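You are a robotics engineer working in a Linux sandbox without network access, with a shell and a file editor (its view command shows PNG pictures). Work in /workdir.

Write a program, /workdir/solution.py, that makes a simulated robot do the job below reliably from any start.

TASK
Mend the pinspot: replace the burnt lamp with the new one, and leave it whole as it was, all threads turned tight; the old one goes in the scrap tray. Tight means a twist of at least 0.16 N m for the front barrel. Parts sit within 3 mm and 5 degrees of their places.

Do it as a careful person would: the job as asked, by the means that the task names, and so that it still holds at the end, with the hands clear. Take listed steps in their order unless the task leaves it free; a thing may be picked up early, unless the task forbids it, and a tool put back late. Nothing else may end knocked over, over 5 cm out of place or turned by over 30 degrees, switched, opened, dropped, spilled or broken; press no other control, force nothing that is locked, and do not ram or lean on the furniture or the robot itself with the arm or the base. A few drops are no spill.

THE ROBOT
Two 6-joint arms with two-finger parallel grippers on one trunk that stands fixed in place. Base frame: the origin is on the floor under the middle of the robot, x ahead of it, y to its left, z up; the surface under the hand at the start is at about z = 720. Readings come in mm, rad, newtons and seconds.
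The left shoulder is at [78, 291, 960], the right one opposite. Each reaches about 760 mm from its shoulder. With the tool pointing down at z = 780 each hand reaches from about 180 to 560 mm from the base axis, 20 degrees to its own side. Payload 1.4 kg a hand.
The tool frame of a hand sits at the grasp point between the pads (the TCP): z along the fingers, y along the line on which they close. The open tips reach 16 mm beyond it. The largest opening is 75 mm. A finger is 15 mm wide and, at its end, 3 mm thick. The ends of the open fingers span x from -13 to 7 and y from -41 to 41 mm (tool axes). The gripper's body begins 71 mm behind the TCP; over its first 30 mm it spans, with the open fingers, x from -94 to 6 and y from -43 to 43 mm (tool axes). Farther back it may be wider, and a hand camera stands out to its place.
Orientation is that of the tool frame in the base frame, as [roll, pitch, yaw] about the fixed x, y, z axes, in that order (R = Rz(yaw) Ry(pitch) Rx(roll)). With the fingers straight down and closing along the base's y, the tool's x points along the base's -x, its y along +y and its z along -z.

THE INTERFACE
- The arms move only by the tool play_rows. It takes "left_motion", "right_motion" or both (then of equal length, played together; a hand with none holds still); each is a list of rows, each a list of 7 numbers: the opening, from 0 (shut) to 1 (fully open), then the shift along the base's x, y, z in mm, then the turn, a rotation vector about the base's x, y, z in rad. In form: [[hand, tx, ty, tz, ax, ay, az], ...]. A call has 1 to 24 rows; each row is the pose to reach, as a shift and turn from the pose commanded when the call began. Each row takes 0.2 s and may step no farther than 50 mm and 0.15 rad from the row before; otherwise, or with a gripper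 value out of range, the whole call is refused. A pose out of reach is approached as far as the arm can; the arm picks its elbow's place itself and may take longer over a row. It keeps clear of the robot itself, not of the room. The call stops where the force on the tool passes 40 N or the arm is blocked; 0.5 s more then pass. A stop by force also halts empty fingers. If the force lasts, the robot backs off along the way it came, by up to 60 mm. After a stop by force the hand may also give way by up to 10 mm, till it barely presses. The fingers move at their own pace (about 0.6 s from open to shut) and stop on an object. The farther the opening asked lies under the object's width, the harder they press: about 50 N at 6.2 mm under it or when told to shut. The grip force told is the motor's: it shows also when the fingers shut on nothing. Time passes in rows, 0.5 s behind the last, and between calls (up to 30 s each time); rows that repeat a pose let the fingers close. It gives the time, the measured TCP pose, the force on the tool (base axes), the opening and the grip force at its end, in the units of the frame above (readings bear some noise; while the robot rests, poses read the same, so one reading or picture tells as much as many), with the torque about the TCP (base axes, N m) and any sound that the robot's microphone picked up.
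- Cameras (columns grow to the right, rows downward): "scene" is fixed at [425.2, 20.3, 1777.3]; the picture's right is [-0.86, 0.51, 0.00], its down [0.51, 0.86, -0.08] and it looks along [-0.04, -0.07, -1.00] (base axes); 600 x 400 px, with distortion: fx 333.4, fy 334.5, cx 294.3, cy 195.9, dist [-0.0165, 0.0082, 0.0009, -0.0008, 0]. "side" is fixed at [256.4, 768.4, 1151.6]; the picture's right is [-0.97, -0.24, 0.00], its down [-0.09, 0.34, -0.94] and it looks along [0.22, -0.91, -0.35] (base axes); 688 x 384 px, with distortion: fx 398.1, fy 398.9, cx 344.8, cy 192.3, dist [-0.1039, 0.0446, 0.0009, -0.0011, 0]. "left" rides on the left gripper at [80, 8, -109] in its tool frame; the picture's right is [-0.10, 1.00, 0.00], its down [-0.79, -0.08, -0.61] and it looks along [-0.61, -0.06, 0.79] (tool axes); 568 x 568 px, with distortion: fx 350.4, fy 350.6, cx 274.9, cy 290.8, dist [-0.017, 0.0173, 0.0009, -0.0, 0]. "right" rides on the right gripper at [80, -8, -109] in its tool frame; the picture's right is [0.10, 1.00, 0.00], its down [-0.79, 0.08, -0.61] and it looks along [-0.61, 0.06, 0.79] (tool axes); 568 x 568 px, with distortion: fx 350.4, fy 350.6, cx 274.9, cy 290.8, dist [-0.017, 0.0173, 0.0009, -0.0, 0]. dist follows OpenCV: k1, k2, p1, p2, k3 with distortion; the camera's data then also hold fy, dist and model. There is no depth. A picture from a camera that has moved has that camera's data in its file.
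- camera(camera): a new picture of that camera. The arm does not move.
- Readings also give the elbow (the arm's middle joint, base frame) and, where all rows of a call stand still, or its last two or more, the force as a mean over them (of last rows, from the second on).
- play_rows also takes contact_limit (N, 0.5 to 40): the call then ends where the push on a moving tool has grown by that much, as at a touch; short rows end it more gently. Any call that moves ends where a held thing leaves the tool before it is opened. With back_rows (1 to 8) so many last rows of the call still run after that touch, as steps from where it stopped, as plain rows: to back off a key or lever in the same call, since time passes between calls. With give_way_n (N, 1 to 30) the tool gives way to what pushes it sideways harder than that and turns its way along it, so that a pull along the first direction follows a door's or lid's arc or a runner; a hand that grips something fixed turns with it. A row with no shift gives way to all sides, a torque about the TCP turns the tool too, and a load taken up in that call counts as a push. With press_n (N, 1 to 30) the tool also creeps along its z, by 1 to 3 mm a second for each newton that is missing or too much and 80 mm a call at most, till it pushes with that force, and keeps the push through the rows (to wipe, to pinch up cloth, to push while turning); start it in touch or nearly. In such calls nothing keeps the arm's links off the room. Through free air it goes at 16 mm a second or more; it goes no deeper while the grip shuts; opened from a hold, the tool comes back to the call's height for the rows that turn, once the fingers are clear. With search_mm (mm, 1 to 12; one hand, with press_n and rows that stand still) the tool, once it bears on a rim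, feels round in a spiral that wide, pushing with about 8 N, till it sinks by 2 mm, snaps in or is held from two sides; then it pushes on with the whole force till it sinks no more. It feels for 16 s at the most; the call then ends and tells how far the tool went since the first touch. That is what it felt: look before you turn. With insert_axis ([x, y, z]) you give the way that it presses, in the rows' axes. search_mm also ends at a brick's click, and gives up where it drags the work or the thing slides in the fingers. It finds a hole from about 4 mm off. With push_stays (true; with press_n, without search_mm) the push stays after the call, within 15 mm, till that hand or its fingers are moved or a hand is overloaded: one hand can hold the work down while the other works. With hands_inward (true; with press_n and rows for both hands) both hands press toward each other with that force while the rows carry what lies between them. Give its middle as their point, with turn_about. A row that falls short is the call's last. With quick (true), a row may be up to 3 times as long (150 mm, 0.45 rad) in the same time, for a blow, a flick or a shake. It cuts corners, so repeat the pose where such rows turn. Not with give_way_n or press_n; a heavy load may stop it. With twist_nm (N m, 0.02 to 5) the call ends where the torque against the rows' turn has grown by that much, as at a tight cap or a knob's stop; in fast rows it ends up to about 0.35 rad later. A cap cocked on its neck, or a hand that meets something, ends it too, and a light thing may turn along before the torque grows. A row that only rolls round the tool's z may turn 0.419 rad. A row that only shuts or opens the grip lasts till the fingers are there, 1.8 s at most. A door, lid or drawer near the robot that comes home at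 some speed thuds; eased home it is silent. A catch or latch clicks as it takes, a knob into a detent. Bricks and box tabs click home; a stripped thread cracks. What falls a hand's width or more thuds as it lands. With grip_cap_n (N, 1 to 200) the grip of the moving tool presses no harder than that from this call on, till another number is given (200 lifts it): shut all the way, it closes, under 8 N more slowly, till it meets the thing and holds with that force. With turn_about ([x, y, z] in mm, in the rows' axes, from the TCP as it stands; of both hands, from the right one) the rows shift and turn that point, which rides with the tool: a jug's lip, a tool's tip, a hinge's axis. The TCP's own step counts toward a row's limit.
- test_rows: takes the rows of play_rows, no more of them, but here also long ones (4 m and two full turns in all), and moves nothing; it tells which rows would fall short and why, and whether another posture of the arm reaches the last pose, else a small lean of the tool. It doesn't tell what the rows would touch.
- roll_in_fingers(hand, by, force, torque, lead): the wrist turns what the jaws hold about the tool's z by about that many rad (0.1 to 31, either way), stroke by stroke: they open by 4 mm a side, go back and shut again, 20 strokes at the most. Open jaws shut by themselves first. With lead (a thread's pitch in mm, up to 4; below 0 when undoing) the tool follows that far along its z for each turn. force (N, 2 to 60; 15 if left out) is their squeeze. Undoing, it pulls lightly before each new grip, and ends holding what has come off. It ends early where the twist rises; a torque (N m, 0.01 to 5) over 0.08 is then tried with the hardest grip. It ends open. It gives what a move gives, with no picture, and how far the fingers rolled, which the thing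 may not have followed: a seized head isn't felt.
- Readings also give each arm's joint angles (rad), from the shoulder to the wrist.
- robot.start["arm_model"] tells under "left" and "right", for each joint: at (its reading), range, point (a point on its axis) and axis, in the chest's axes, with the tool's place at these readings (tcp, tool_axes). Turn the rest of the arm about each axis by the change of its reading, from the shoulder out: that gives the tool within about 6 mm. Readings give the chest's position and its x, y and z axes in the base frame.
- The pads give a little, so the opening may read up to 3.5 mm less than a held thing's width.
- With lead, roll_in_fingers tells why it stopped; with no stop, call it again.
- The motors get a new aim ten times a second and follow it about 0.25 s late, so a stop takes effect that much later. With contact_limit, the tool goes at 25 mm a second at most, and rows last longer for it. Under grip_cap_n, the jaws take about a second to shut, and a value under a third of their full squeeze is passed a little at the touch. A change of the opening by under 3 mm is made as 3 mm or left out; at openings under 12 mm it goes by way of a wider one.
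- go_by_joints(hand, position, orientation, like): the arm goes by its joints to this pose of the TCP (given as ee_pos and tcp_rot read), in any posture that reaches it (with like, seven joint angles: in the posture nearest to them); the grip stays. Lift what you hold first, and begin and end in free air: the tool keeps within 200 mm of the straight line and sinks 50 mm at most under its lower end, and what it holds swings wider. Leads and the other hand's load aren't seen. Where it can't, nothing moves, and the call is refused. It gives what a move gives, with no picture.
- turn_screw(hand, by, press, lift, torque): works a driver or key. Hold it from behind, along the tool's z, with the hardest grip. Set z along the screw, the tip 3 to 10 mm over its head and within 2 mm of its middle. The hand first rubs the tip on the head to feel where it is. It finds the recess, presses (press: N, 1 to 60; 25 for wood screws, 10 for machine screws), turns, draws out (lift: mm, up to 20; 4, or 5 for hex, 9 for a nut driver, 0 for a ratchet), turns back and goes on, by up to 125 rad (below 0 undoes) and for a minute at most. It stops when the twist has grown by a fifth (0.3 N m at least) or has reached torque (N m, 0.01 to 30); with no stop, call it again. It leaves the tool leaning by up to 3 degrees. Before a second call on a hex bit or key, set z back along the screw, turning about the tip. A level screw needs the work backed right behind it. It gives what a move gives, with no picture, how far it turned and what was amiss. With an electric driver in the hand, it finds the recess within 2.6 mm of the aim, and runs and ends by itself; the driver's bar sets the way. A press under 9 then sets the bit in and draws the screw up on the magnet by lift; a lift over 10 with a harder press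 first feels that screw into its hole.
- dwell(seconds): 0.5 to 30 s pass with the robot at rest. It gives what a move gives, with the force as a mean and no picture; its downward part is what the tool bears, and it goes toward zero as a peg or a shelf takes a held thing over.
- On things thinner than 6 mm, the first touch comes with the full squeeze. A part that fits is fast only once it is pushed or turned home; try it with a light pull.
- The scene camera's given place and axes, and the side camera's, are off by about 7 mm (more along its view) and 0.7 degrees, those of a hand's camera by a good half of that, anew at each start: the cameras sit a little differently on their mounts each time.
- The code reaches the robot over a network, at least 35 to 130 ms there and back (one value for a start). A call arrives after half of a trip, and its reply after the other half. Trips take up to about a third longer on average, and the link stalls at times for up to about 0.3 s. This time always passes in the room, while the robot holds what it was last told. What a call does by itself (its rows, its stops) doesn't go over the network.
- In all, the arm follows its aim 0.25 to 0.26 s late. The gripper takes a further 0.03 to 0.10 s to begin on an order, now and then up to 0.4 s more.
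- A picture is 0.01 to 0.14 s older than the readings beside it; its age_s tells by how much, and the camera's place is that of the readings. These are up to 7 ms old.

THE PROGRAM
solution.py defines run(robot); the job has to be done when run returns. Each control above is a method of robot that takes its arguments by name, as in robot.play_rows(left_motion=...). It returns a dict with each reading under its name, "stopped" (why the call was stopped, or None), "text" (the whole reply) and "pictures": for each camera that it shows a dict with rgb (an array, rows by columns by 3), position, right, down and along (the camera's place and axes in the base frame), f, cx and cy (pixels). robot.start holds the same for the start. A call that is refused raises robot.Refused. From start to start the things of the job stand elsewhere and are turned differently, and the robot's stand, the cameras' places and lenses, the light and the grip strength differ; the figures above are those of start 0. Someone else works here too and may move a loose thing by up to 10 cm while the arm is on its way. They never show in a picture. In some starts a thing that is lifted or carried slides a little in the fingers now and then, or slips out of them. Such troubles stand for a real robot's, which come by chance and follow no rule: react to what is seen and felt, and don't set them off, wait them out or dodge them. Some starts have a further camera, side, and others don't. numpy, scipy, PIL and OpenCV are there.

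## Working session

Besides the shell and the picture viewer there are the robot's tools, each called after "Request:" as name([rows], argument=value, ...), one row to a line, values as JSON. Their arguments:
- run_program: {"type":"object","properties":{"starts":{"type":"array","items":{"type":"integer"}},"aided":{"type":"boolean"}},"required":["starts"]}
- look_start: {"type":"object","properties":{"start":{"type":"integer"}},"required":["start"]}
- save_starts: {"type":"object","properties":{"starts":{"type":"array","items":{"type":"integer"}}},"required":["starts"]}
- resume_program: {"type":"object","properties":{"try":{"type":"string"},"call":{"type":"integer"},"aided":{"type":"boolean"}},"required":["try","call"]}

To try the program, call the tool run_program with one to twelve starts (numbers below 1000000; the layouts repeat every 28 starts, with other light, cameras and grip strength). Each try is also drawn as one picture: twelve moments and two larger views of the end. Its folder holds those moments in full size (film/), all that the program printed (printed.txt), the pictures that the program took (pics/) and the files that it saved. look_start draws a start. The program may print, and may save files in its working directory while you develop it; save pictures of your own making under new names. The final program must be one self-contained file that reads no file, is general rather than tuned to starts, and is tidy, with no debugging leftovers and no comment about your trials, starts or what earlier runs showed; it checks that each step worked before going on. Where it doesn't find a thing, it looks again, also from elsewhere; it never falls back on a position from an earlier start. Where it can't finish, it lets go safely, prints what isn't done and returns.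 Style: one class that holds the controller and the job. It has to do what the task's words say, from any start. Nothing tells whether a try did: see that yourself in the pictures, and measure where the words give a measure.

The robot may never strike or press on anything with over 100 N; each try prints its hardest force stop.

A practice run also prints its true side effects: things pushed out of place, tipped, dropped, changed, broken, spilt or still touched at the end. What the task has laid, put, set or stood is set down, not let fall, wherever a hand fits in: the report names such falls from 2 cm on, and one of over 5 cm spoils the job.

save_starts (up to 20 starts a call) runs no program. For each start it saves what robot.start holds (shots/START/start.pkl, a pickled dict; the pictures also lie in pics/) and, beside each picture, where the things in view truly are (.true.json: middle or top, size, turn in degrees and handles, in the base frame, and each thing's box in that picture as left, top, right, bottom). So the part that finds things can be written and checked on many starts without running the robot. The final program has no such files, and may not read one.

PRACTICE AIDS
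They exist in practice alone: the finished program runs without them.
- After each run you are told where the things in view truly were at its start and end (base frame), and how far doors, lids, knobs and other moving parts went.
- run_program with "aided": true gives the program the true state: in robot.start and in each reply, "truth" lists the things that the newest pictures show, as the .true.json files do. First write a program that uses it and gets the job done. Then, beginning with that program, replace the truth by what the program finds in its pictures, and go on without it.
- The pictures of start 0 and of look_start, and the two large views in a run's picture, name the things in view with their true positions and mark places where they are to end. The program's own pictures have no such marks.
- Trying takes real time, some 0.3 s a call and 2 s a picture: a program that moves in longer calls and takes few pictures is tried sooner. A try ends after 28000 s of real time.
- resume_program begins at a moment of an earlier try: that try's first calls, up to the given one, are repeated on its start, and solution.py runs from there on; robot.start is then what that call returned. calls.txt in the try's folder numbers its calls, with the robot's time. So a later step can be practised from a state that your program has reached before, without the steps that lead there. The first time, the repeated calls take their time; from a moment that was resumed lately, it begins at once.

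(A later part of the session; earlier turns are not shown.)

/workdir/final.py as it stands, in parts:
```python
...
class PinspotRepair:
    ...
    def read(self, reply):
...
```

```bash
cd /workdir && sed -n 900,1280p final.py
```

```text
        fits = [self.fit_pinspot(view, Record(p=guess.p, R=guess.R @ rotation(UP * turn)), 15, False)
                for guess in find_rectangles(from_above(view, TABLE + 12), DARK, (60, 75), 2) for turn in (0, np.pi)]
        return max((fit for fit in fits if fit and fit.count > 80), key=lambda fit: fit.count, default=None)

    def solve_joints(self, arm, sightings, anchor=None):
        """The joints' offsets and the base's shift that make all the sightings of the pinspot agree."""
        spread = np.r_[np.array([2, .5, .5, 2.5, 2.5, 3]) * DEG, 40, 40, 15]
        start = anchor or sightings[-1][1]

        def misfit(x):
            arm.offsets, arm.shift = np.split(x[:9] * spread, [6])
            self.pinspot = Record(p=np.r_[start.p[:2] + x[9:11], TABLE], R=rotation(UP * (heading(start.R[:, 0]) + x[11] * DEG)))
            gaps = [x[:9], x[9:] * (10 if anchor else 0.003)]
            for view, fit in sightings:
                p, R = true_pose(arm, view.q)
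                turn = R @ arm.mount[1] @ view.axes.T
                seen = p + R @ arm.mount[0] + turn @ (fit.p - view.place)
                gaps.append(fit.weights @ np.r_[seen - self.pinspot.p, turn_of(turn @ fit.R @ self.pinspot.R.T)])
            return np.concatenate(gaps)

        for view, fit in sightings:
            lever = np.block([[np.eye(3), cross(np.eye(3), fit.p - view.place).T], [np.zeros((3, 3)), np.eye(3)]])
            noise = np.linalg.inv(fit.information + trust(50, 20)) + lever @ np.linalg.inv(trust(.5, .12)) @ lever.T
            fit.weights = np.linalg.cholesky(np.linalg.inv(noise)).T
        best = least_squares(misfit, np.r_[np.r_[arm.offsets, arm.shift] / spread, 0, 0, 0], loss="soft_l1", max_nfev=15)
        gaps = misfit(best.x)[12:].reshape(-1, 6)
        self.read(self.reply)
        return np.sqrt(np.mean(gaps ** 2, 1))

    def find_pinspot(self, arm):
        for view in self.survey(arm):
            fit = self.search_pinspot(view)
            if fit:
                return Record(p=sight(view, project(view, fit.p), TABLE), R=rotation(UP * heading(fit.R[:, 0])))
        raise RuntimeError("the pinspot is nowhere in sight")

    def calibrate_joints(self, arm):
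        """Look at the pinspot from all round, and fit the arm's errors to what is seen."""
        anchor, sightings = self.pinspot, []
        self.pinspot = anchor or self.find_pinspot(arm)
        stations = ((0, 20, 110, 190), (45, 12, 100, 180), (50, 32, 85, 135), (0, 48, 90, 125), (-50, 32, 85, 135),
                    (-45, 12, 100, 180), (0, 28, 15, 200), (25, 35, 110, 160), (-25, 35, 110, 160))
        for turn, lean, back, height in stations * 2:
            azimuth = self.radial(arm, self.pinspot.p) + turn * DEG
            p, R = self.pinspot.p - level(azimuth) * back + UP * height, leaning(azimuth, lean * DEG)
            if not self.route(arm, p, R, self.heights()):
                continue
            self.travel(arm, p, R)
            view = self.look(arm)
            fit = self.fit_pinspot(view, self.pinspot, 24, False) or self.search_pinspot(view)
            if fit:
                sightings.append((view, fit))
                while self.solve_joints(arm, sightings).max() > 5 and len(sightings) > 1:
                    sightings.pop(0)  # the pinspot was moved, or mistaken
            if len(sightings) == 7:
                break
        if len(sightings) < 5:
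            self.pinspot = None
            raise RuntimeError(f"the {arm.name} arm's sightings of the pinspot do not agree")
        if anchor and norm(anchor.p - self.pinspot.p) < 40:
            self.solve_joints(arm, sightings, anchor)
        for view, _ in sightings:
            self.chart(self.aim_view(arm, view))

    # ------------------------------------------------------------ keeping track of things

    def lost(self):
        return [part for part in self.parts if not (part.pose or part in self.fitted + [self.left.held, self.right.held])]

    def part_lens_from_tube(self):
        self.parts[2:3] = self.tube, self.lens

    def held_pose(self, arm, tool=None):
        p, R = tool or (arm.p, arm.R)
        return p + R @ arm.grasp.p, R @ arm.grasp.R

    def past_load(self, arm, view):
        """The view, less what the held part hides."""
        return masked(view, round_pieces(arm.held.profile, *self.held_pose(arm))) if arm.held else view

    def sight_pinspot(self, arm, view):
        view = self.past_load(arm, view)
        fit = self.fit_pinspot(view, self.pinspot, 6) or self.search_pinspot(view)
        if not fit:
            raise RuntimeError("the pinspot is not where it was")
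        self.pinspot = fit

    def sight_seated(self, view, part, doubt=1, height=3):
        """Fit a part that sits on the pinspot; its rise is how far it stands proud of its seat."""
        p, R = self.seat_of(part)
        model = round_edges(part.profile, 17 if part.profile is LAMP else 0)
        shift = best_shift(view, model, p, R, lattice(R, (2 * doubt, 2 * doubt, 2 * height), (1, 1, 1)))[0]
        fit = fit_pose([(view, model)], p + shift, R, trust([doubt, doubt, height], .5, R), (5, 3, 2, 2), (p, R))
        fit.rise = (fit.p - p) @ R[:, 2]
        return fit

    def side_view(self, arm):
        """The other camera's view past this hand, shifted so that both cameras agree on where the socket is."""
        view = masked(self.look(self.other(arm)), [arm.p + hull @ arm.R.T for hull in fingers(arm.opening) + [PALM]])
        fit = self.fit_pinspot(self.past_load(arm, view), self.pinspot, 6)
        if not fit:
            return None
        view.place = view.place + self.pinspot.p - fit.p + (self.pinspot.R - fit.R)[:, 2] * SOCKET_TOP
        return view

    def fit_held(self, part, foot, axes, views, sunk=0):
        """Fit a part in the fingers: it may have slid between the pads and swung about them."""
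        (p, R), model, fits = views[0].tool, round_edges(part.profile, sunk), []
        for swung in (None, 0, 8, -8, 16, -16, 26, -26):
            turn = rotation(R[:, 1] * (swung or 0) * DEG)
            start, along = p + turn @ (foot - p), turn @ axes[:, 2]
            if swung is not None:
                slides = lattice(np.c_[along, R[:, 1], cross(along, R[:, 1])], (32, 0, 12), (1, 1, 1))
                start = start + best_shift(views[0], model, start, turn @ axes, slides)[0]
            fits.append(fit_pose([(view, model) for view in views if view], start, turn @ axes, trust([8, .7, 8], [.8, 8, .8], R)))
        return max(fits, key=lambda fit: fit.score + .05 * (fit is fits[0]))

    def sight_grasp(self, arm, view, side=None, sunk=0):
        """See how the part truly sits in the fingers. Returns whether it is seen."""
        self.check_hold(arm)
        (p, R), (foot, axes) = view.tool, self.held_pose(arm, view.tool)
        fit, tips = self.fit_held(arm.held, foot, axes, (view, side), sunk), p + R[:, 2] * 3 - axes[:, 2] * 12
        if arm.held is self.stack and colour_share(view, self.lens, tips, axes) > .3:  # the lens has come down to the fingertips
            fit = self.fit_held(self.stack, tips - axes[:, 2] * 48.6, axes, [view])
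            below = masked(view, coloured_pieces(self.stack, fit.p, fit.R))
            tube = fit_pose([(below, round_edges(STACK))], fit.p, fit.R, trust(.5, .5), [2])
            if tube.score < .3 or colour_share(view, self.stack, fit.p, fit.R) < .3:
                lens = self.fit_held(self.lens, tips, axes, [view])
                self.part_lens_from_tube()
                arm.held, arm.grasp = self.lens, Record(p=(lens.p - p) @ R, R=R.T @ lens.R)
                raise RuntimeError("the lens tube slipped out from under the lens")
        if fit.score > .35:
            arm.regrip |= abs((fit.p - foot) @ axes[:, 2]) > 16
            arm.grasp = Record(p=(fit.p - p) @ R, R=R.T @ fit.R)
        return fit.score > .35

    def sight_loose(self, view, part, guess=None, afresh=False):
        """Find a part on the table: where it is guessed to be, or near there, or anywhere in the view."""
        high, fits = self.heights(part), []
        known = shadow(view, self.things(part), 4) & (view.colours == DARK)
        view = Record(**{**vars(view), "colours": np.where(known, UNSEEN, view.colours)})
        where = cv2.dilate(np.uint8(self.bare), disc(21)) * (high < (15 if part.strays > 1 else 10))
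        if self.tray and part is not self.lamp:
            where |= self.in_tray(CELLS) & (high < 10)
        if guess:
            shift = best_shift(view, round_edges(part.profile), guess.p, guess.R, lattice(np.eye(3), (6, 6, 0), (1, 1, 1)))[0]
            fits = [fit_resting(view, part, p, guess.R, self.pinspot) for p in (guess.p + shift, guess.p)]
            fits = [fit for fit in fits if fit.merit > 1.05 and fit.count > 40]
            where = where * (norm(CELLS - guess.p[:2]) < (40 if fits else 140))
        if afresh or not fits:
            fits += find_round(view, part, where, self.pinspot)
        fit = max(fits, key=lambda fit: fit.merit, default=None)
        if fit and part is self.barrel and part.strays and abs(fit.R[2, 2]) > .9:
            middle = middle_of(part, fit)
            fit.p, fit.R = resting_pose(part, middle - UP * 46, 0, 0 if shows_ledge(view, middle) else np.pi)
        return fit

    def in_tray(self, places):
        return (abs((places[..., :2] - self.tray.p[:2]) @ self.tray.R[:2, :2]) < [68, 48]).all(-1)

    def scrapped(self):
        return bool(self.laid and self.burnt.pose and self.tray and self.in_tray(middle_of(self.burnt, self.burnt.pose)))

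    def sight_tray(self, view):
        for guess in find_rectangles(from_above(view, TABLE + 28), RED, (75, 55), 1):
            corners = guess.p + lattice(guess.R, (70, 50, 0), (70, 50, 1)) + UP * 18
            if guess.score > .6 and pick(~view.blind, project(view, corners), False).sum() > 6:
                self.tray = guess
                return True
        return False

    def is_seated(self, arm, part):
        """Has the part fallen back into its place on the pinspot?"""
        view = self.review_pinspot(arm)
        fit = self.sight_seated(view, part)
        return fit.score > .45 and colour_share(view, part, fit.p, fit.R) > .5

    def search(self, arm, part):
        """Look for a part on the pinspot and all over the table, until two views from different sides agree."""
        part.strays += 1
        if self.entry() < part.seat + part.profile[-1, 1] and self.is_seated(arm, part):
            self.fitted.append(part)
            return
        for view in self.survey(arm):
            self.chart(view)
            guess = self.sight_loose(view, part)
            for turn in (0, .7, -.7) if guess else ():
                place = middle_of(part, guess)
                view = self.look_at(arm, place, 240, self.radial(arm, place) + turn * arm.side, (5, 20, 35))
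                fit = view and self.sight_loose(view, part, guess, True)
                if fit and fit.merit > 1.25 - .1 * part.strays and norm(middle_of(part, fit) - place) < 14:
                    self.chart(view)
                    self.block = find_block(view) or self.block
                    part.pose = fit
                    return
                guess = fit or guess
        if part is self.stack:
            self.part_lens_from_tube()
        else:
            part.arm = self.other(arm)
            raise RuntimeError(f"the {part.name} is nowhere in sight")

    # ------------------------------------------------------------ taking and laying

    def grips(self, arm, part, p, R):
        """Ways to take a part so that it can be held upright, best first: tool axes, height on the part and opening."""
        width, top = 2 * part.profile[:, 0].max(), R[:, 2]
        if top[2] < -.9:
            return []
        if top[2] < .9:
            return [(leaning(heading(top), lean * DEG - part.tilts[1]), part.waist, min(width + room, 75))
                    for room in (18, 11) for lean in (48, 54, 60)]
        pressing = part is self.lamp and part in self.fitted  # a steep hand is the stiffest
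        over = self.pinspot.p + UP * (part.waist + (part.seat if pressing else part.lift))
        leans = [lean * DEG for lean in ((10, 16, 22, 28, 34) if pressing else part.leans)
                 if posture(arm, over, leaning(self.radial(arm, over), lean * DEG), margin=.2) is not None]
        turns = (20, 35, 0, 50, -20) if part is self.burnt else (0, 20, -20, 40, -40, 60, -60)
        return [(leaning(self.radial(arm, p) + turn * DEG, lean), part.waist, min(width + 24, 75)) for lean in leans for turn in turns]

    def rough_grips(self, arm, part, p, R):
        """Ways to take a part only to lay it down better."""
        top = R[:, 2]
        if abs(top[2]) > .9:
            axes = [leaning(self.radial(arm, p) + turn * DEG, lean * DEG)
                    for lean in ((25, 10, 40) if top[2] > 0 else (46, 38, -40, 25, 10)) for turn in FORWARD + SIDEWAYS]
        else:
            axes = [rotation(top * bank * DEG) @ leaning(heading(top) + turn, lean * DEG)
                    for bank in (0, 14, -14, 26, -26, 38, -38) for lean in (0, 15, -15, 30, 42) for turn in (0, np.pi)]
        heights = (part.waist, 10, 4) if part.profile is LAMP else (part.waist, 10)
        return [(tool, height, min(girth(part.profile, height) + room, 75)) for room in (18, 11) for height in heights for tool in axes]

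    def plan_grip(self, arm, part, p, R, grips, margin=3):
        """The first of the grips that is within reach and leaves the hand room."""
        high, floor = self.heights(part), np.clip(round_hull(part.profile, p, R)[:, 2].min() - TABLE, -3, 0)
        for axes, height, opening in grips:
            place = p + R[:, 2] * height - axes @ [-2, 0, part.bite]
            shallow = max(0, floor + 3 - self.room(arm, [(place, axes)], None, opening, loaded=False)) / -axes[2, 2]
            place = place - axes[:, 2] * shallow
            poses = [(place - axes[:, 2] * back, axes) for back in (0, 15, 30, 60)]
            if shallow < max(12 - part.bite, 4) and self.room(arm, poses, high, opening, margin, False) > floor + 1 \
                    and all(posture(arm, *pose, margin=.06) is not None for pose in (poses[0], poses[-1], (place + UP * 30, axes))):
                return Record(p=place, R=axes, before=poses[-1][0], opening=opening, width=girth(part.profile, height))
        return None

    def close_on(self, arm, part, width):
        self.set_jaws(arm, 0, part.squeeze)
        if not -4.5 < arm.opening - width < 2.5:
            if part in self.fitted:
                self.fitted.remove(part)
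            raise RuntimeError(f"the fingers did not close on the {part.name}")

    def take(self, arm, part):
        """Go to a part on the pinspot or on the table, look at it once more, and grip it."""
        seen = False
        for _ in range(6):
            p, R = self.seat_of(part) if part in self.fitted else (part.pose.p, part.pose.R)
            grip = self.plan_grip(arm, part, p, R, self.grips(arm, part, p, R))
            arm.regrip = not grip or R[2, 2] < .9 and part is not self.lamp
            if not grip and part not in self.fitted:
                rough = self.rough_grips(arm, part, p, R)
                grip = self.plan_grip(arm, part, p, R, rough) or self.plan_grip(arm, part, p, R, rough, 0)
            if not grip:
                part.arm = self.other(arm)
                raise RuntimeError(f"the {arm.name} hand finds no way to grip the {part.name}")
            if seen and norm(grip.before - arm.p) < 25 and norm(turn_of(grip.R @ arm.R.T)) < .25:
                break
            arm.jaws = 1.0
            self.travel(arm, grip.before, grip.R)
            view, seen = self.look(arm), True
            if part in self.fitted:
                self.sight_pinspot(arm, view)
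            else:
                self.block = find_block(view) or self.block
                part.pose = self.sight_loose(view, part, part.pose)
                if not part.pose:
                    raise RuntimeError(f"the {part.name} is not where it was")
        else:
            raise RuntimeError(f"the {part.name} does not keep its place")
        arm.goal, arm.jaws = arm.q, grip.opening / 75
        self.move(arm, grip.p - grip.R[:, 2] * 35, grip.R, 12)
        self.settle(arm, grip.p - grip.R[:, 2] * 35, grip.R, 1.5)
        self.move(arm, grip.p, grip.R, 8)
        self.settle(arm, grip.p, grip.R, 1, 2)
        if part not in self.fitted:
            self.check_arrival(arm, grip.p, grip.R, 10)
        self.close_on(arm, part, grip.width)
        axes = arm.R.T @ R
        axes = swing(axes[:, 2], unit(axes[:, 2] * [1, 0, 1])) @ axes
        arm.held, arm.grasp = part, Record(p=(p - arm.p) @ arm.R * [1, 0, 1], R=axes)

    def upright_lean(self, arm):
        """The lean of the tool at which the held part stands upright."""
        return np.arctan2(-arm.grasp.R[0, 2], -arm.grasp.R[2, 2])

    def holding(self, arm, p, azimuth, tilt=0, up=UP):
        """The tool's pose that has the held part's foot at p and its top tilted toward the azimuth."""
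        R = leaning(azimuth, self.upright_lean(arm) - tilt)
        R = swing(R @ arm.grasp.R[:, 2], up * np.cos(tilt) + level(azimuth) * np.sin(tilt)) @ R
        return p - R @ arm.grasp.p, R

    def let_go(self, arm):
        """Open the fingers and draw them back."""
        self.relax(arm)
        self.set_jaws(arm, min(arm.opening + 18, 75))
        arm.held, arm.goal, arm.regrip = None, arm.q, False
        self.move(arm, arm.p - arm.R[:, 2] * 35 + UP * 25, pace=12)

    def free_spots(self, arm):
        """Places on the arm's side of the pinspot with bare table round them, best first."""
        free = self.bare & (self.heights() == 0) & (CELLS[..., 0] > 235)
        room = cv2.distanceTransform(free.astype(np.uint8), cv2.DIST_L2, 5) * CELL
        aside, ahead = (CELLS[..., 1] - self.pinspot.p[1]) * arm.side, norm(CELLS - arm.base[:2])
        merit = np.minimum(room, 85) - .1 * norm(CELLS - self.pinspot.p[:2]) - .15 * abs(ahead - 400) + .3 * np.minimum(aside - 60, 0)
        return [np.r_[CELLS[i], TABLE] for i in peaks(np.where(room > 42, merit, -999), -999, 12, 40)]

    def set_down(self, arm, places):
        """Set the held part down at the first of these places, azimuths and tilts that the hand can get to."""
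        part, high = arm.held, self.heights(arm.held)

        def pose(place, azimuth, tilt, height):
            p, R = self.holding(arm, resting_pose(part, place, azimuth, tilt)[0], azimuth, tilt)
            if part is self.lens:  # the fingertips may reach past it
                height += np.clip(4 - self.room(arm, [(p, R)], None, loaded=False), 0, 17)
            return p + UP * height, R

        arm.goal = arm.q
        for target in places:
            p, R = pose(*target, 0)
            if posture(arm, p, R, margin=.08) is not None and self.room(arm, [(p, R)], high, arm.opening + 18, 9, False) > 2 \
                    and posture(arm, p - R[:, 2] * 35 + UP * 25, R, margin=0) is not None and self.route(arm, *pose(*target, 40), high):
                break
        else:
            raise RuntimeError(f"there is no place to set the {part.name} down")
        self.travel(arm, *pose(*target, 40))
        self.sight_grasp(arm, self.look(arm))
        self.move(arm, *pose(*target, 8), 10)
        arm.goal = arm.q
        self.move(arm, *pose(*target, -6), 4)
        self.check_hold(arm)
        self.check_arrival(arm, *pose(*target, 0), 16)
        p, R = resting_pose(part, *target)
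        part.pose = Record(p=np.r_[self.held_pose(arm)[0][:2], p[2]], R=R)
        self.let_go(arm)
        part.pose = self.sight_loose(self.look(arm), part, part.pose)

    def check_hold(self, arm):
        if arm.opening < 10:
            raise RuntimeError(f"the {arm.held.name} slipped out of the fingers")

    def park(self, arm):
        """Set the held part down in the open, as near to upright as the grip allows and turned so that it is good to take.
        One that is upside down is leant over until it sinks onto its side."""
        part, spots, lying = arm.held, self.free_spots(arm), arm.held.tilts[1]
        leant = (lying, 100 * DEG) if part is self.lens else (lying, 105 * DEG, 120 * DEG)
        tilts = [(0, 0)] * (part.profile is not LAMP) + [(side * tilt, side * lying) for tilt in leant for side in (1, -1)] + [(np.pi, np.pi)]

        def places():
            for (tilt, rest), choosy in product(tilts, (True, False)):
                if abs(wrap(self.upright_lean(arm) - tilt - 5 * DEG)) < 58 * DEG:
                    for spot, turn in product(spots, SIDEWAYS * bool(tilt) + FORWARD):
                        azimuth = self.radial(arm, spot) + turn * DEG
                        pose = resting_pose(part, spot, azimuth, rest)
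                        grips = self.grips(arm, part, *pose)[:1 if tilt else None] or self.rough_grips(arm, part, *pose)[:10]
                        if not choosy or self.plan_grip(arm, part, *pose, grips):
                            yield spot, azimuth, tilt

        self.set_down(arm, places())

    # ------------------------------------------------------------ work on the pinspot

    def foot_height(self, arm):
        return (self.held_pose(arm)[0] - self.pinspot.p) @ self.pinspot.R[:, 2]

    def on_axis(self, arm, height, azimuth, aside=0, tilt=0):
        up = self.pinspot.R[:, 2]
        return self.holding(arm, self.pinspot.p + aside + up * height, azimuth, tilt, up)

    def azimuths(self, arm, stations):
        """The run of azimuths, about the arm's own, over which it can hold the part on the pinspot's
        axis at all of these heights and cants."""
        radial, run = self.radial(arm, self.pinspot.p), []
```

```bash
cd /workdir && sed -n 1280,1680p final.py
```

```text
        radial, run = self.radial(arm, self.pinspot.p), []
        for azimuth in radial + np.arange(-65, 66, 5) * DEG:
            poses = [self.on_axis(arm, height, azimuth, 0, cant) for height, cant in stations]
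            if all(posture(arm, *pose, margin=.1) is not None for pose in poses):
                run.append(azimuth)
            elif run and azimuth > radial:
                break
            else:
                run = []
        return run

    def azimuth(self, arm):
        radial = self.radial(arm, arm.p)
        return radial + wrap(heading(cross(arm.R[:, 1], UP)) - radial)

    def sweep(self, arm, start, end, height, rise=0, **options):
        """Swing the hand round the pinspot's axis."""
        way = [arm.goal]
        for share in np.linspace(0, 1, 2 + int(abs(end - start) / .1)):
            way.append(nearest(arm, *self.on_axis(arm, height + share * rise, start + share * (end - start)), way[-1]))
        self.follow(arm, way, **options)

    def stroke(self, arm, start, end, lead, **options):
        """Open the fingers, swing to the start, grip the barrel again and turn it to the end."""
        self.relax(arm)
        self.set_jaws(arm, 75)
        arm.held, arm.goal = None, arm.q
        self.sweep(arm, self.azimuth(arm), start, self.barrel.seat + 2)
        fit = self.fit_pinspot(self.look(arm), self.pinspot, 4)
        self.pinspot = fit or self.pinspot
        self.settle(arm, *self.on_axis(arm, self.barrel.seat + 2, start), 1.2, 1)
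        self.close_on(arm, self.barrel, 2 * BARREL[2, 0])
        arm.held = self.barrel
        self.sweep(arm, start, end, self.foot_height(arm) + lead / 2, lead / 2, **options)

    def comes_up(self, arm):
        """Pull lightly. Does the held part follow?"""
        before = self.foot_height(arm)
        self.relax(arm)
        self.push(arm, 6.5)
        return self.foot_height(arm) > before + 4

    def strokes(self, arm):
        """The azimuths between which the hand can turn the barrel."""
        run = self.azimuths(arm, ((self.barrel.seat - 4, 0), (self.barrel.seat + 20, 0)))
        if len(run) < 9:
            raise RuntimeError(f"the {arm.name} arm does not reach round the pinspot")
        return run[0], run[-1]

    def unscrew(self, arm):
        start, end = self.strokes(arm)
        self.tight = False
        for turned in np.arange(end - start, 11 * np.pi, end - start):
            self.stroke(arm, start, end, 4)
            if turned > 4 * np.pi and self.comes_up(arm):
                return
        raise RuntimeError("the front barrel does not come off")

    def tighten(self, arm):
        """Twist the barrel on by degrees. Does it hold against three times the twist that counts as tight?"""
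        self.set_jaws(arm, 0, 40)
        start, height = self.azimuth(arm), self.foot_height(arm)
        for step in range(7):
            self.sweep(arm, start - step * 1.2 * DEG, start - (step + 1) * 1.2 * DEG, height, hold=3)
            if arm.torque[2] > 3 * TIGHT:
                return True
        return False

    def screw_on(self, arm):
        self.take(arm, self.barrel)
        end, start = self.strokes(arm)
        for _ in np.arange(0, 11 * np.pi, start - end):
            self.stroke(arm, start, end, -6, twist_nm=.25)
            if self.reply["stopped"] and self.tighten(arm):
                self.let_go(arm)
                self.tight = True
                return
        raise RuntimeError("the front barrel does not come tight")

    def hold_down(self, arm, other):
        """Press on the pinspot's plate with shut fingers. The hand lies on its side, to leave the other one room."""
        high, beside = self.heights(), other.p + hand_points(other.opening) @ other.R.T
        for tip, lean, turn in product(([-32, 34, 13], [-38, 42, 13]), (45, 38, 52, 32), (-60, -50, -70, -40, -80)):
            R = self.pinspot.R @ leaning(turn * DEG, lean * DEG) @ rotation(UP * np.pi / 2)
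            p = self.pinspot.p + self.pinspot.R @ tip - R @ [-1.5, 0, 16]
            before = p - R[:, 2] * 60 + UP * 25
            if posture(arm, p, R, margin=.1) is not None and self.room(arm, [(p + UP * 4, R)], high, 0, 3) > 0 \
                    and norm(beside[:, None] - p - hand_points(0) @ R.T).min() > 22 and self.route(arm, before, R, high):
                break
        else:
            raise RuntimeError(f"the {arm.name} hand finds no room to hold the pinspot down")
        arm.jaws = 0
        self.travel(arm, before, R)
        self.move(arm, p + UP * 8, R, 10)
        self.settle(arm, p + UP * 8, R, 1.5, 2)
        self.move(arm, p - UP * 3, R, 5)
        for force in (3, 6, 9, 11):
            self.push(arm, -force)
        if arm.force[2] < 6 or abs(arm.p[2] - p[2]) > 10:
            raise RuntimeError(f"the {arm.name} hand does not bear on the pinspot's plate")

    def withdraw(self, arm):
        """Ease off, and draw the hand back from what it was at."""
        self.relax(arm)
        self.move(arm, arm.p - arm.R[:, 2] * 45 + UP * 25, pace=12)

    def unplug(self, arm):
        """Pull the lamp out of its socket while the other hand holds the pinspot down."""
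        self.hold_down(self.left, arm)
        before = self.foot_height(arm)
        for force in np.arange(4, 30, 2.5):
            if self.foot_height(arm) > before + 8 or not self.push(arm, force):
                break
            self.check_hold(arm)
        if self.foot_height(arm) < before + 8 or arm.force[2] < -10:
            self.relax(arm)
            raise RuntimeError("the burnt lamp does not come out")
        self.withdraw(self.left)

    def plug_in(self, arm):
        """Press the lamp home until it snaps in. If that is not heard, try it with a light pull."""
        self.take(arm, self.lamp)
        for force in np.arange(6, 30, 2.5):
            if self.snapped or not self.push(arm, -force):
                break
        if not self.snapped and self.comes_up(arm):
            self.lamp.arm = arm
            self.fitted.pop()
            raise RuntimeError("the new lamp does not snap in")
        self.plugged = True
        self.let_go(arm)

    def lift_off(self, arm):
        """Draw the held part straight up until its foot is seen to clear what stands on the pinspot."""
        clear = self.entry() + 22
        run = self.azimuths(arm, ((arm.held.seat, 0), (clear + 25, 0))) or [self.radial(arm, self.pinspot.p)]
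        start, height = self.azimuth(arm), self.foot_height(arm) + 4
        end = np.clip(start, run[0], run[-1])
        arm.goal = arm.q
        self.sweep(arm, start, end, height, 4)
        for _ in range(3):
            arm.goal = arm.q
            self.move(arm, *self.on_axis(arm, max(clear, self.foot_height(arm)) + 4, end), 8)
            self.sight_grasp(arm, self.look(arm))
            if self.foot_height(arm) > clear - 6:
                return
        raise RuntimeError(f"the {arm.held.name} does not come clear")

    def entry(self):
        """The height of the pinspot as it stands."""
        return max([SOCKET_TOP] + [part.seat + part.profile[-1, 1] for part in self.fitted])

    def line_up(self, arm, doubt):
        """Look how the held part and the pinspot truly stand."""
        view = self.look(arm)
        if arm.held is self.lamp:  # its swing between the pads shows only from the side
            self.sight_pinspot(arm, view)
            seen = self.sight_grasp(arm, view, self.side_view(arm), self.entry() + 2 - self.foot_height(arm))
        elif arm.held in (self.barrel, self.lens):  # they go by the top of what is there
            seen, below = self.sight_grasp(arm, view), self.stack if arm.held is self.barrel else self.tube
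            fit = self.sight_seated(self.past_load(arm, view), below, doubt, doubt / 5)
            if fit.score < .45:
                raise RuntimeError(f"the {below.name} is not where it was")
            self.pinspot.p = fit.p - self.pinspot.R[:, 2] * below.seat
        else:
            seen = self.sight_grasp(arm, view)
            self.sight_pinspot(arm, view)
        if not seen or arm.regrip and self.foot_height(arm) > self.entry() - 4:
            raise RuntimeError(f"the {arm.held.name} no longer sits well in the fingers")

    def off_axis(self, arm, height=0):
        """The way from the pinspot's axis to the held part's foot, or to a point this far up the part."""
        p, R = self.held_pose(arm)
        way, up = p + R[:, 2] * height - self.pinspot.p, self.pinspot.R[:, 2]
        return way - up * (way @ up)

    def is_down(self, arm):
        return self.foot_height(arm) < arm.held.seat + arm.held.proud and norm(self.off_axis(arm, arm.held.waist / 2)) < 7

    def is_home(self, arm):
        """Is the held part down in its place? The lamp may have snapped in, or swung in the fingers on its way."""
        if arm.held is not self.lamp or self.foot_height(arm) > self.entry() - 4:
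            return self.is_down(arm)
        if not self.snapped:
            self.relax(arm)
            self.line_up(arm, 1)
        return self.snapped or self.is_down(arm) or not self.comes_up(arm)

    def lower(self, arm, height, azimuth, aside=0, cant=0, step=6):
        """Lower the held part's foot to this height by steps, keeping it on its line, until it bears on something."""
        aim = (self.held_pose(arm, true_pose(arm, arm.goal))[0] - self.pinspot.p) @ self.pinspot.R[:, 2]
        now, drift, waits = self.foot_height(arm), np.zeros(3), 0
        while now > height:
            waiting = 0 < now - self.entry() < 8 and norm(drift) > 1 and waits < 3
            before, aim, waits = now, aim - (1 if waiting else step), waits + waiting
            self.move(arm, *self.on_axis(arm, aim, azimuth, aside + arm.lead, cant), 4 + step / 4)
            self.check_hold(arm)
            now = self.foot_height(arm)
            drift = self.off_axis(arm) - aside
            arm.lead = np.clip(arm.lead - .6 * drift, -5, 5)
            if norm(drift) > 6 and now < self.entry() or before - now < 1.5 and (now - aim > 20 or arm.force[2] > 2 and now < self.entry() + 3):
                return False
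        return True

    def enter(self, arm):
        """Lower the held part into its place. It starts canted, so that its rim guides it like a chamfer."""
        part, entry = arm.held, self.entry()
        runs = {sense: self.azimuths(arm, ((part.seat - 8, 0), (entry + 32, 0), (entry + 9, sense * part.cant * DEG))) for sense in (1, -1)}
        sense = max(runs, key=lambda sense: min(len(runs[sense]), 8))
        if not runs[sense]:
            raise RuntimeError(f"the {arm.name} arm does not reach the pinspot")
        azimuth, cant = runs[sense][len(runs[sense]) // 2], sense * part.cant * DEG
        self.travel(arm, *self.on_axis(arm, entry + 32, azimuth))
        if part is self.lamp:
            self.look_at(self.other(arm), self.pinspot.p + UP * 85, 290, azimuth + arm.side * 80 * DEG, (35, 45, 25))
        self.line_up(arm, 5)
        for short, side in ((1, 0), (1.5, 0), (1.2, 1.2), (1.2, -1.2), (.5, 0), (2, 0)):
            arm.goal = arm.q
            self.move(arm, *self.on_axis(arm, entry + 18, azimuth), 8)
            self.line_up(arm, 1)
            across = cross(UP, level(azimuth)) * side
            aside = across - level(azimuth) * sense * short * part.short
            self.settle(arm, *self.on_axis(arm, entry + 15, azimuth, aside, cant), 1.5, 3)
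            arm.goal, arm.lead = arm.q, np.zeros(3)
            if not self.lower(arm, entry - part.dip, azimuth, aside, cant, 5) and self.foot_height(arm) > entry - part.dip:
                self.zigzag(arm, level(azimuth) * sense * 4 - self.off_axis(arm))
            if self.foot_height(arm) < entry - 1.5 and norm(self.off_axis(arm) - aside) < 6:
                self.lower(arm, entry - part.dip - 5, azimuth, across, cant / 2)
                if self.lower(arm, part.seat + part.proud + 12, azimuth, step=10):
                    self.lower(arm, part.seat - 3, azimuth)
                if self.foot_height(arm) > part.seat + part.proud - 2:
                    self.rock(arm)
                    self.lower(arm, part.seat - 3, azimuth, step=4)
                if self.is_home(arm):
                    return
            self.relax(arm)
        raise RuntimeError(f"the {part.name} does not go into its place")

    # ------------------------------------------------------------ the job

    def prepare(self, arm):
        """Calibrate the arm and chart its half of the table."""
        self.calibrate_camera(arm)
        self.calibrate_joints(arm)
        for _, view in zip(range(4), self.survey(arm)):
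            self.chart(view)
            self.sight_tray(view)
            self.block = find_block(view) or self.block
        arm.calibrated = True

    def remove(self, arm, part):
        self.take(arm, part)
        if part is self.barrel:
            self.unscrew(arm)
        elif part.profile is LAMP:
            self.unplug(arm)
        self.fitted.pop()
        self.lift_off(arm)

    def fetch(self, arm, part):
        """Take a part up from the table."""
        self.take(arm, part)
        part.pose = None
        self.move(arm, arm.p + UP * 35, pace=10)
        self.check_hold(arm)

    def review_tray(self, arm):
        """Look where the scrap tray stands now. Returns the view."""
        near = (self.look_at(arm, self.tray.p, distance, self.radial(arm, self.tray.p), (5, 20, 35)) for distance in (300, 380) if self.tray)
        for view in chain(near, self.survey(arm)):
            if view and self.sight_tray(view):
                return view
        raise RuntimeError("the scrap tray is nowhere in sight")

    def scrap(self, arm):
        self.review_tray(arm)
        radial = self.radial(arm, self.tray.p)
        self.set_down(arm, [(self.tray.p + UP * 4 - level(radial + turn * DEG) * back, radial + turn * DEG, tilt)
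                            for tilt in (LAMP_LIES, -LAMP_LIES, np.pi, 60 * DEG, 45 * DEG, 0)
                            for back in (0, 12) for turn in (0, 30, -30, 60, -60, 85, -85)])
        self.laid = True
        self.burnt.pose = self.sight_loose(self.review_tray(arm), self.burnt, self.burnt.pose) or self.burnt.pose

    def install(self, arm):
        self.snapped = False
        self.enter(arm)
        self.fitted.append(arm.held)
        self.let_go(arm)

    def advance(self):
        """Do the next thing that the state of the work calls for. Returns False when all is done."""
        lost = self.lost()
        if not self.left.calibrated:
            self.prepare(self.use(self.left))
        elif lost and lost[0].arm.calibrated:
            self.search(self.use(lost[0].arm), lost[0])
        elif not self.right.calibrated:
            self.prepare(self.use(self.right))
        elif self.burnt in self.fitted:
            if self.right.held:
                self.park(self.use(self.right))
            else:
                self.remove(self.use(self.right), self.fitted[-1])
        elif not self.scrapped():
            if self.right.held:
                self.scrap(self.use(self.right))
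            else:
                self.laid = True  # should it have fallen into the tray, one try at laying it down will do
                self.fetch(self.use(self.right), self.burnt)
        elif self.lamp in self.fitted and not self.plugged:
            self.plug_in(self.use(self.left if self.pinspot.p[1] > 0 else self.right))
        elif self.barrel not in self.fitted:
            part = self.parts[1 + len(self.fitted)]
            arm = self.use(part.arm)
            if not arm.held:
                self.fetch(arm, part)
            elif arm.regrip or arm.held is not part:
                self.park(arm)
            else:
                self.install(arm)
        elif not self.tight:
            self.screw_on(self.use(self.right))
        else:
            self.retire(self.right)
            return False
        return True

    def review_pinspot(self, arm):
        """Look where the pinspot stands now. Returns the view."""
        for turn in (0, .6, -.6, None, 0, .6):
            if turn is None:
                self.pinspot = self.find_pinspot(arm)
                continue
            view = self.look_at(arm, self.pinspot.p + UP * 70, 250 + 40 * bool(arm.held), self.radial(arm, self.pinspot.p) + turn, (25, 40, 10))
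            fit = view and (self.fit_pinspot(view, self.pinspot, 12) or self.search_pinspot(view))
            if fit:
                self.pinspot = self.fit_pinspot(view, fit, 6) or fit
                return view
        raise RuntimeError("the pinspot is nowhere in sight")

    def get_clear(self, arm):
        """After a setback, bring the hand into the clear."""
        self.relax(arm)
        if arm.held and arm.opening > 10:
            arm.regrip = True
            near = norm(self.off_axis(arm)) < 25 and self.foot_height(arm) < self.entry() + 10
            if arm.held in self.fitted or near and (self.is_down(arm) or not self.comes_up(arm)):
                self.fitted += [arm.held] * (arm.held not in self.fitted)
                self.let_go(arm)
            elif near:
                self.lift_off(arm)
            return
        if arm.jaws == 0 and arm.opening > 3:
            self.set_jaws(arm, min(arm.opening + 18, 75))
        arm.held, arm.regrip = None, False
        if self.room(arm, [(arm.p, arm.R)], self.heights()) < 15:
            self.withdraw(arm)

    def recover(self):
        """Get both hands clear, and see how the pinspot stands."""
        for arm in (self.left, self.right):
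            if not arm.retired:
                self.get_clear(arm)
        if self.working.calibrated and not self.lost():
            self.review_pinspot(self.use(self.working))

    def give_up(self):
        """Set down what is held, take the hands away, and tell what is left to do."""
        for arm in (self.working, self.left, self.right):
            for step in (self.get_clear, self.park, self.get_clear, self.retire):
                try:
                    if arm.held or step != self.park:
                        step(arm)
                except Exception as trouble:
                    print(f"Setback: {trouble}.")
        tasks = {"taking the burnt lamp out": self.burnt not in self.fitted, "scrapping it": self.scrapped(),
                 "plugging the new lamp in": self.plugged, "putting tube and lens back": self.plugged and self.parts[-2] in self.fitted,
                 "screwing the front barrel on tight": self.tight}
        print("Not done: " + ", ".join(task for task, done in tasks.items() if not done) + ".")

    def run(self):
        setbacks, upset = 0, False
        for _ in range(80):
            try:
                if upset:
                    self.recover()
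                upset = False
                if not self.advance():
                    print("The pinspot is mended.")
                    return
            except Exception as trouble:
                print(f"Setback: {trouble}.")
                setbacks, upset = setbacks + 1, True
                if setbacks > 10:
                    break
        self.give_up()


def run(robot):
    PinspotRepair(robot).run()
```

```bash
cd /workdir && tail -c 200 src/3_models.py | cat -A | tail -4; head -3 src/5_robot.py | cat -A; python3 - <<'E'
p='/workdir/src/5_robot.py'
s=open(p).read()
s='\n\n'+s.lstrip('\n')
open(p,'w').write(s)
E
./build.sh && grep -n -B4 '^class ' final.py; python3 -m pyflakes final.py 2>&1 | head; cp final.py solution.py; cp final.py fallback_061.py; cp -r src src_ctx8; grep -n 'truth\|open(' solution.py
```

```text
)$
            found += [fit_resting(view, part, p, R, pinspot) for merit, p, R in sorted(guesses, key=lambda guess: -guess[0])[:3] if merit > .35]$
    return [fit for fit in found if fit.merit > .95]$
$
class PinspotRepair:$
    """The controller for both arms, and the job."""$
588-            found += [fit_resting(view, part, p, R, pinspot) for merit, p, R in sorted(guesses, key=lambda guess: -guess[0])[:3] if merit > .35]
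589-    return [fit for fit in found if fit.merit > .95]
590-
591-
592:class PinspotRepair:
python3.13: No module named pyflakes
```

Request:
run_program(starts=[67,68,69,70,71,72,73,74,75,76,77,78], aided=false)

```text
start 67: the program ran to its end; ended at 941 s after 464 calls; force stops 0; side effects: none; picture: runs/061_start67/film.png
truly, at the start (base frame, mm): amber filter lens middle [505.0, -70.0, 848.0], turned -90.0 degrees; new lamp middle [455.0, 43.0, 733.0], turned -106.0 degrees; front barrel middle [505.0, -70.0, 826.0], turned -90.0 degrees; scrap tray top [441.0, -392.0, 724.0], turned -61.0 degrees; scrap tray middle [441.0, -392.0, 736.0], turned -61.0 degrees; pinspot body middle [505.0, -70.0, 758.0], turned -90.0 degrees; lamp block middle [504.0, 214.0, 729.0], turned -99.0 degrees
truly, at the end (base frame, mm): amber filter lens middle [505.0, -71.0, 848.0], turned -94.0 degrees; new lamp middle [505.0, -70.0, 804.0], turned 130.0 degrees; front barrel middle [505.0, -70.0, 826.0], turned -76.0 degrees; burnt lamp middle [446.0, -389.0, 737.0], turned 173.0 degrees; scrap tray top [441.0, -392.0, 724.0], turned -61.0 degrees; scrap tray middle [441.0, -392.0, 736.0], turned -61.0 degrees; lamp block middle [504.0, 214.0, 729.0], turned -99.0 degrees
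The pinspot is mended.

start 68: the program ran to its end; ended at 958 s after 451 calls; force stops 0; side effects: none; picture: runs/061_start68/film.png
truly, at the start (base frame, mm): amber filter lens middle [505.0, 30.0, 848.0], turned -90.0 degrees; new lamp middle [619.0, 159.0, 733.0], turned -23.0 degrees; front barrel middle [505.0, 30.0, 826.0], turned -90.0 degrees; scrap tray top [525.0, -307.0, 724.0], turned -82.0 degrees; pinspot body middle [505.0, 30.0, 758.0], turned -90.0 degrees; scrap tray middle [525.0, -307.0, 736.0], turned -82.0 degrees; lamp block middle [513.0, 312.0, 729.0], turned -102.0 degrees
truly, at the end (base frame, mm): lens tube middle [503.0, 30.0, 817.0], turned -91.0 degrees; amber filter lens middle [503.0, 30.0, 848.0], turned -90.0 degrees; new lamp middle [504.0, 31.0, 804.0], turned 156.0 degrees; front barrel middle [504.0, 31.0, 826.0], turned -41.0 degrees; burnt lamp middle [524.0, -321.0, 738.0], turned -28.0 degrees; scrap tray top [525.0, -307.0, 724.0], turned -82.0 degrees; lamp block middle [513.0, 312.0, 729.0], turned -102.0 degrees; scrap tray middle [525.0, -307.0, 736.0], turned -82.0 degrees
The pinspot is mended.

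start 69: the program ran to its end; ended at 944 s after 446 calls; force stops 0; side effects: none; picture: runs/061_start69/film.png
truly, at the start (base frame, mm): amber filter lens middle [505.0, -70.0, 848.0], turned -90.0 degrees; new lamp middle [377.0, 82.0, 734.0], turned -5.0 degrees; front barrel middle [505.0, -70.0, 826.0], turned -90.0 degrees; scrap tray top [450.0, -357.0, 724.0], turned -88.0 degrees; pinspot body middle [505.0, -70.0, 758.0], turned -90.0 degrees; scrap tray middle [450.0, -357.0, 736.0], turned -88.0 degrees
truly, at the end (base frame, mm): lens tube middle [504.0, -70.0, 817.0], turned -82.0 degrees; amber filter lens middle [504.0, -70.0, 848.0], turned -82.0 degrees; new lamp middle [505.0, -70.0, 804.0], turned 132.0 degrees; front barrel middle [505.0, -70.0, 826.0], turned -74.0 degrees; burnt lamp middle [449.0, -352.0, 738.0], turned -174.0 degrees; scrap tray top [450.0, -357.0, 724.0], turned -88.0 degrees; scrap tray middle [450.0, -357.0, 736.0], turned -88.0 degrees
The pinspot is mended.

start 70: the program ran to its end; ended at 890 s after 439 calls; force stops 0; side effects: none; picture: runs/061_start70/film.png
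truly, at the start (base frame, mm): amber filter lens middle [405.0, 30.0, 848.0], turned -90.0 degrees; new lamp middle [407.0, 350.0, 733.0], turned 129.0 degrees; front barrel middle [405.0, 30.0, 826.0], turned -90.0 degrees; scrap tray top [347.0, -256.0, 724.0], turned -100.0 degrees; lamp block middle [330.0, 243.0, 729.0], turned -114.0 degrees; pinspot body middle [405.0, 30.0, 758.0], turned -90.0 degrees; scrap tray middle [347.0, -256.0, 736.0], turned -100.0 degrees; pinspot leaflet middle [683.0, -55.0, 853.0], turned -95.0 degrees
truly, at the end (base frame, mm): lens tube middle [397.0, 25.0, 817.0], turned -98.0 degrees; amber filter lens middle [397.0, 26.0, 848.0], turned -99.0 degrees; new lamp middle [396.0, 24.0, 804.0], turned 136.0 degrees; front barrel middle [396.0, 24.0, 826.0], turned -80.0 degrees; burnt lamp middle [346.0, -254.0, 738.0], turned 166.0 degrees; scrap tray top [347.0, -256.0, 724.0], turned -100.0 degrees; lamp block middle [330.0, 243.0, 729.0], turned -114.0 degrees; scrap tray middle [347.0, -256.0, 736.0], turned -100.0 degrees
The pinspot is mended.

start 71: the program ran to its end; ended at 959 s after 474 calls; force stops 0; side effects: none; picture: runs/061_start71/film.png
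truly, at the start (base frame, mm): amber filter lens middle [505.0, 30.0, 848.0], turned -90.0 degrees; new lamp middle [525.0, 167.0, 734.0], turned 132.0 degrees; front barrel middle [505.0, 30.0, 826.0], turned -90.0 degrees; scrap tray top [471.0, -205.0, 724.0], turned -105.0 degrees; pinspot body middle [505.0, 30.0, 758.0], turned -90.0 degrees; scrap tray middle [471.0, -205.0, 736.0], turned -105.0 degrees
truly, at the end (base frame, mm): lens tube middle [505.0, 31.0, 817.0], turned -90.0 degrees; amber filter lens middle [504.0, 30.0, 848.0], turned -88.0 degrees; new lamp middle [505.0, 30.0, 804.0], turned 89.0 degrees; front barrel middle [505.0, 30.0, 826.0], turned -42.0 degrees; burnt lamp middle [471.0, -214.0, 738.0], turned -40.0 degrees; scrap tray top [471.0, -205.0, 724.0], turned -105.0 degrees; scrap tray middle [471.0, -205.0, 736.0], turned -105.0 degrees
The pinspot is mended.

start 72: the program ran to its end; ended at 942 s after 473 calls; force stops 0; side effects: none; picture: runs/061_start72/film.png
truly, at the start (base frame, mm): amber filter lens middle [455.0, -20.0, 848.0], turned -90.0 degrees; new lamp middle [509.0, 201.0, 734.0], turned 162.0 degrees; front barrel middle [455.0, -20.0, 826.0], turned -90.0 degrees; scrap tray top [500.0, -230.0, 724.0], turned -123.0 degrees; pinspot body middle [455.0, -20.0, 758.0], turned -90.0 degrees; lamp block middle [422.0, 317.0, 729.0], turned -90.0 degrees; scrap tray middle [500.0, -230.0, 736.0], turned -123.0 degrees
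truly, at the end (base frame, mm): lens tube middle [454.0, -20.0, 817.0], turned -94.0 degrees; amber filter lens middle [455.0, -20.0, 848.0], turned -91.0 degrees; new lamp middle [455.0, -20.0, 804.0], turned 172.0 degrees; front barrel middle [455.0, -20.0, 826.0], turned -70.0 degrees; burnt lamp middle [507.0, -250.0, 738.0], turned -19.0 degrees; scrap tray top [500.0, -230.0, 724.0], turned -123.0 degrees; lamp block middle [422.0, 317.0, 729.0], turned -90.0 degrees; scrap tray middle [500.0, -230.0, 736.0], turned -123.0 degrees
The pinspot is mended.

start 73: the program ran to its end; ended at 961 s after 450 calls; force stops 0; side effects: none; picture: runs/061_start73/film.png
truly, at the start (base frame, mm): amber filter lens middle [505.0, 30.0, 848.0], turned -90.0 degrees; new lamp middle [584.0, 153.0, 734.0], turned -142.0 degrees; front barrel middle [505.0, 30.0, 826.0], turned -90.0 degrees; scrap tray top [506.0, -167.0, 724.0], turned -105.0 degrees; pinspot body middle [505.0, 30.0, 758.0], turned -90.0 degrees; scrap tray middle [506.0, -167.0, 736.0], turned -105.0 degrees; lamp block middle [513.0, 337.0, 729.0], turned -72.0 degrees
truly, at the end (base frame, mm): lens tube middle [505.0, 31.0, 817.0], turned -97.0 degrees; amber filter lens middle [505.0, 30.0, 848.0], turned -100.0 degrees; new lamp middle [505.0, 30.0, 804.0], turned 175.0 degrees; front barrel middle [505.0, 30.0, 826.0], turned -97.0 degrees; burnt lamp middle [504.0, -179.0, 737.0], turned -41.0 degrees; scrap tray top [506.0, -167.0, 724.0], turned -105.0 degrees; lamp block middle [513.0, 337.0, 729.0], turned -72.0 degrees; scrap tray middle [506.0, -167.0, 736.0], turned -105.0 degrees
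The pinspot is mended.

start 74: the program ran to its end; ended at 894 s after 439 calls; force stops 0; side effects: none; picture: runs/061_start74/film.png
truly, at the start (base frame, mm): amber filter lens middle [505.0, 30.0, 848.0], turned -90.0 degrees; new lamp middle [458.0, 191.0, 734.0], turned -177.0 degrees; front barrel middle [505.0, 30.0, 826.0], turned -90.0 degrees; scrap tray top [481.0, -217.0, 724.0], turned -99.0 degrees; pinspot body middle [505.0, 30.0, 758.0], turned -90.0 degrees; scrap tray middle [481.0, -217.0, 736.0], turned -99.0 degrees; lamp block middle [582.0, 352.0, 729.0], turned -119.0 degrees
truly, at the end (base frame, mm): amber filter lens middle [504.0, 30.0, 848.0], turned -95.0 degrees; new lamp middle [505.0, 30.0, 804.0], turned 122.0 degrees; front barrel middle [505.0, 30.0, 826.0], turned -128.0 degrees; burnt lamp middle [482.0, -231.0, 738.0], turned -16.0 degrees; scrap tray top [481.0, -217.0, 724.0], turned -99.0 degrees; scrap tray middle [481.0, -217.0, 736.0], turned -99.0 degrees; lamp block middle [582.0, 352.0, 729.0], turned -119.0 degrees
The pinspot is mended.

start 75: the program ran to its end; ended at 1057 s after 521 calls; force stops 0; side effects: none; picture: runs/061_start75/film.png
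truly, at the start (base frame, mm): amber filter lens middle [505.0, -120.0, 848.0], turned -90.0 degrees; new lamp middle [439.0, 115.0, 734.0], turned -162.0 degrees; front barrel middle [505.0, -120.0, 826.0], turned -90.0 degrees; scrap tray top [448.0, -441.0, 724.0], turned -113.0 degrees; pinspot body middle [505.0, -120.0, 758.0], turned -90.0 degrees; scrap tray middle [448.0, -441.0, 736.0], turned -113.0 degrees
truly, at the end (base frame, mm): amber filter lens middle [504.0, -120.0, 848.0], turned -84.0 degrees; new lamp middle [505.0, -120.0, 804.0], turned 98.0 degrees; front barrel middle [505.0, -120.0, 826.0], turned -74.0 degrees; burnt lamp middle [453.0, -439.0, 738.0], turned 150.0 degrees; scrap tray top [448.0, -441.0, 724.0], turned -113.0 degrees; scrap tray middle [448.0, -441.0, 736.0], turned -113.0 degrees; pinspot body middle [505.0, -120.0, 758.0], turned -90.0 degrees
The pinspot is mended.

start 76: the program ran to its end; ended at 896 s after 437 calls; force stops 0; side effects: none; picture: runs/061_start76/film.png
truly, at the start (base frame, mm): amber filter lens middle [455.0, 80.0, 848.0], turned -90.0 degrees; new lamp middle [492.0, 310.0, 733.0], turned 117.0 degrees; front barrel middle [455.0, 80.0, 826.0], turned -90.0 degrees; scrap tray top [397.0, -220.0, 724.0], turned -98.0 degrees; scrap tray middle [397.0, -220.0, 736.0], turned -98.0 degrees; pinspot body middle [455.0, 80.0, 758.0], turned -90.0 degrees; lamp block middle [490.0, 412.0, 729.0], turned -87.0 degrees; pinspot leaflet middle [673.0, 157.0, 853.0], turned -95.0 degrees
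truly, at the end (base frame, mm): lens tube middle [454.0, 80.0, 817.0], turned -89.0 degrees; amber filter lens middle [454.0, 80.0, 848.0], turned -90.0 degrees; new lamp middle [455.0, 80.0, 804.0], turned 142.0 degrees; front barrel middle [455.0, 80.0, 826.0], turned -32.0 degrees; burnt lamp middle [395.0, -227.0, 738.0], turned -51.0 degrees; scrap tray top [397.0, -220.0, 724.0], turned -98.0 degrees; scrap tray middle [397.0, -220.0, 736.0], turned -98.0 degrees; lamp block middle [490.0, 412.0, 729.0], turned -87.0 degrees; pinspot body middle [455.0, 80.0, 758.0], turned -90.0 degrees
The pinspot is mended.

start 77: the program ran to its end; ended at 900 s after 437 calls; force stops 0; side effects: none; picture: runs/061_start77/film.png
truly, at the start (base frame, mm): amber filter lens middle [505.0, 30.0, 848.0], turned -90.0 degrees; new lamp middle [406.0, 195.0, 734.0], turned -162.0 degrees; front barrel middle [505.0, 30.0, 826.0], turned -90.0 degrees; scrap tray top [467.0, -158.0, 724.0], turned -114.0 degrees; scrap tray middle [467.0, -158.0, 736.0], turned -114.0 degrees; pinspot body middle [505.0, 30.0, 758.0], turned -90.0 degrees
truly, at the end (base frame, mm): lens tube middle [506.0, 30.0, 817.0], turned -98.0 degrees; amber filter lens middle [506.0, 30.0, 848.0], turned -101.0 degrees; new lamp middle [505.0, 30.0, 804.0], turned -166.0 degrees; front barrel middle [505.0, 30.0, 826.0], turned -129.0 degrees; burnt lamp middle [464.0, -148.0, 738.0], turned -178.0 degrees; scrap tray top [468.0, -157.0, 724.0], turned -114.0 degrees; scrap tray middle [468.0, -157.0, 736.0], turned -114.0 degrees
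The pinspot is mended.

start 78: the program ran to its end; ended at 932 s after 471 calls; force stops 0; side effects: none; picture: runs/061_start78/film.png
truly, at the start (base frame, mm): amber filter lens middle [455.0, 30.0, 848.0], turned -90.0 degrees; new lamp middle [303.0, 311.0, 734.0], turned -118.0 degrees; front barrel middle [455.0, 30.0, 826.0], turned -90.0 degrees; scrap tray top [517.0, -248.0, 724.0], turned -85.0 degrees; lamp block middle [404.0, 207.0, 729.0], turned -101.0 degrees; pinspot body middle [455.0, 30.0, 758.0], turned -90.0 degrees; scrap tray middle [517.0, -248.0, 736.0], turned -85.0 degrees
truly, at the end (base frame, mm): lens tube middle [446.0, 24.0, 817.0], turned -98.0 degrees; amber filter lens middle [446.0, 24.0, 848.0], turned -99.0 degrees; new lamp middle [446.0, 23.0, 804.0], turned 153.0 degrees; front barrel middle [446.0, 23.0, 826.0], turned -97.0 degrees; burnt lamp middle [521.0, -260.0, 738.0], turned -22.0 degrees; scrap tray top [517.0, -248.0, 724.0], turned -85.0 degrees; lamp block middle [404.0, 207.0, 729.0], turned -101.0 degrees; scrap tray middle [517.0, -248.0, 736.0], turned -85.0 degrees
The pinspot is mended.
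```

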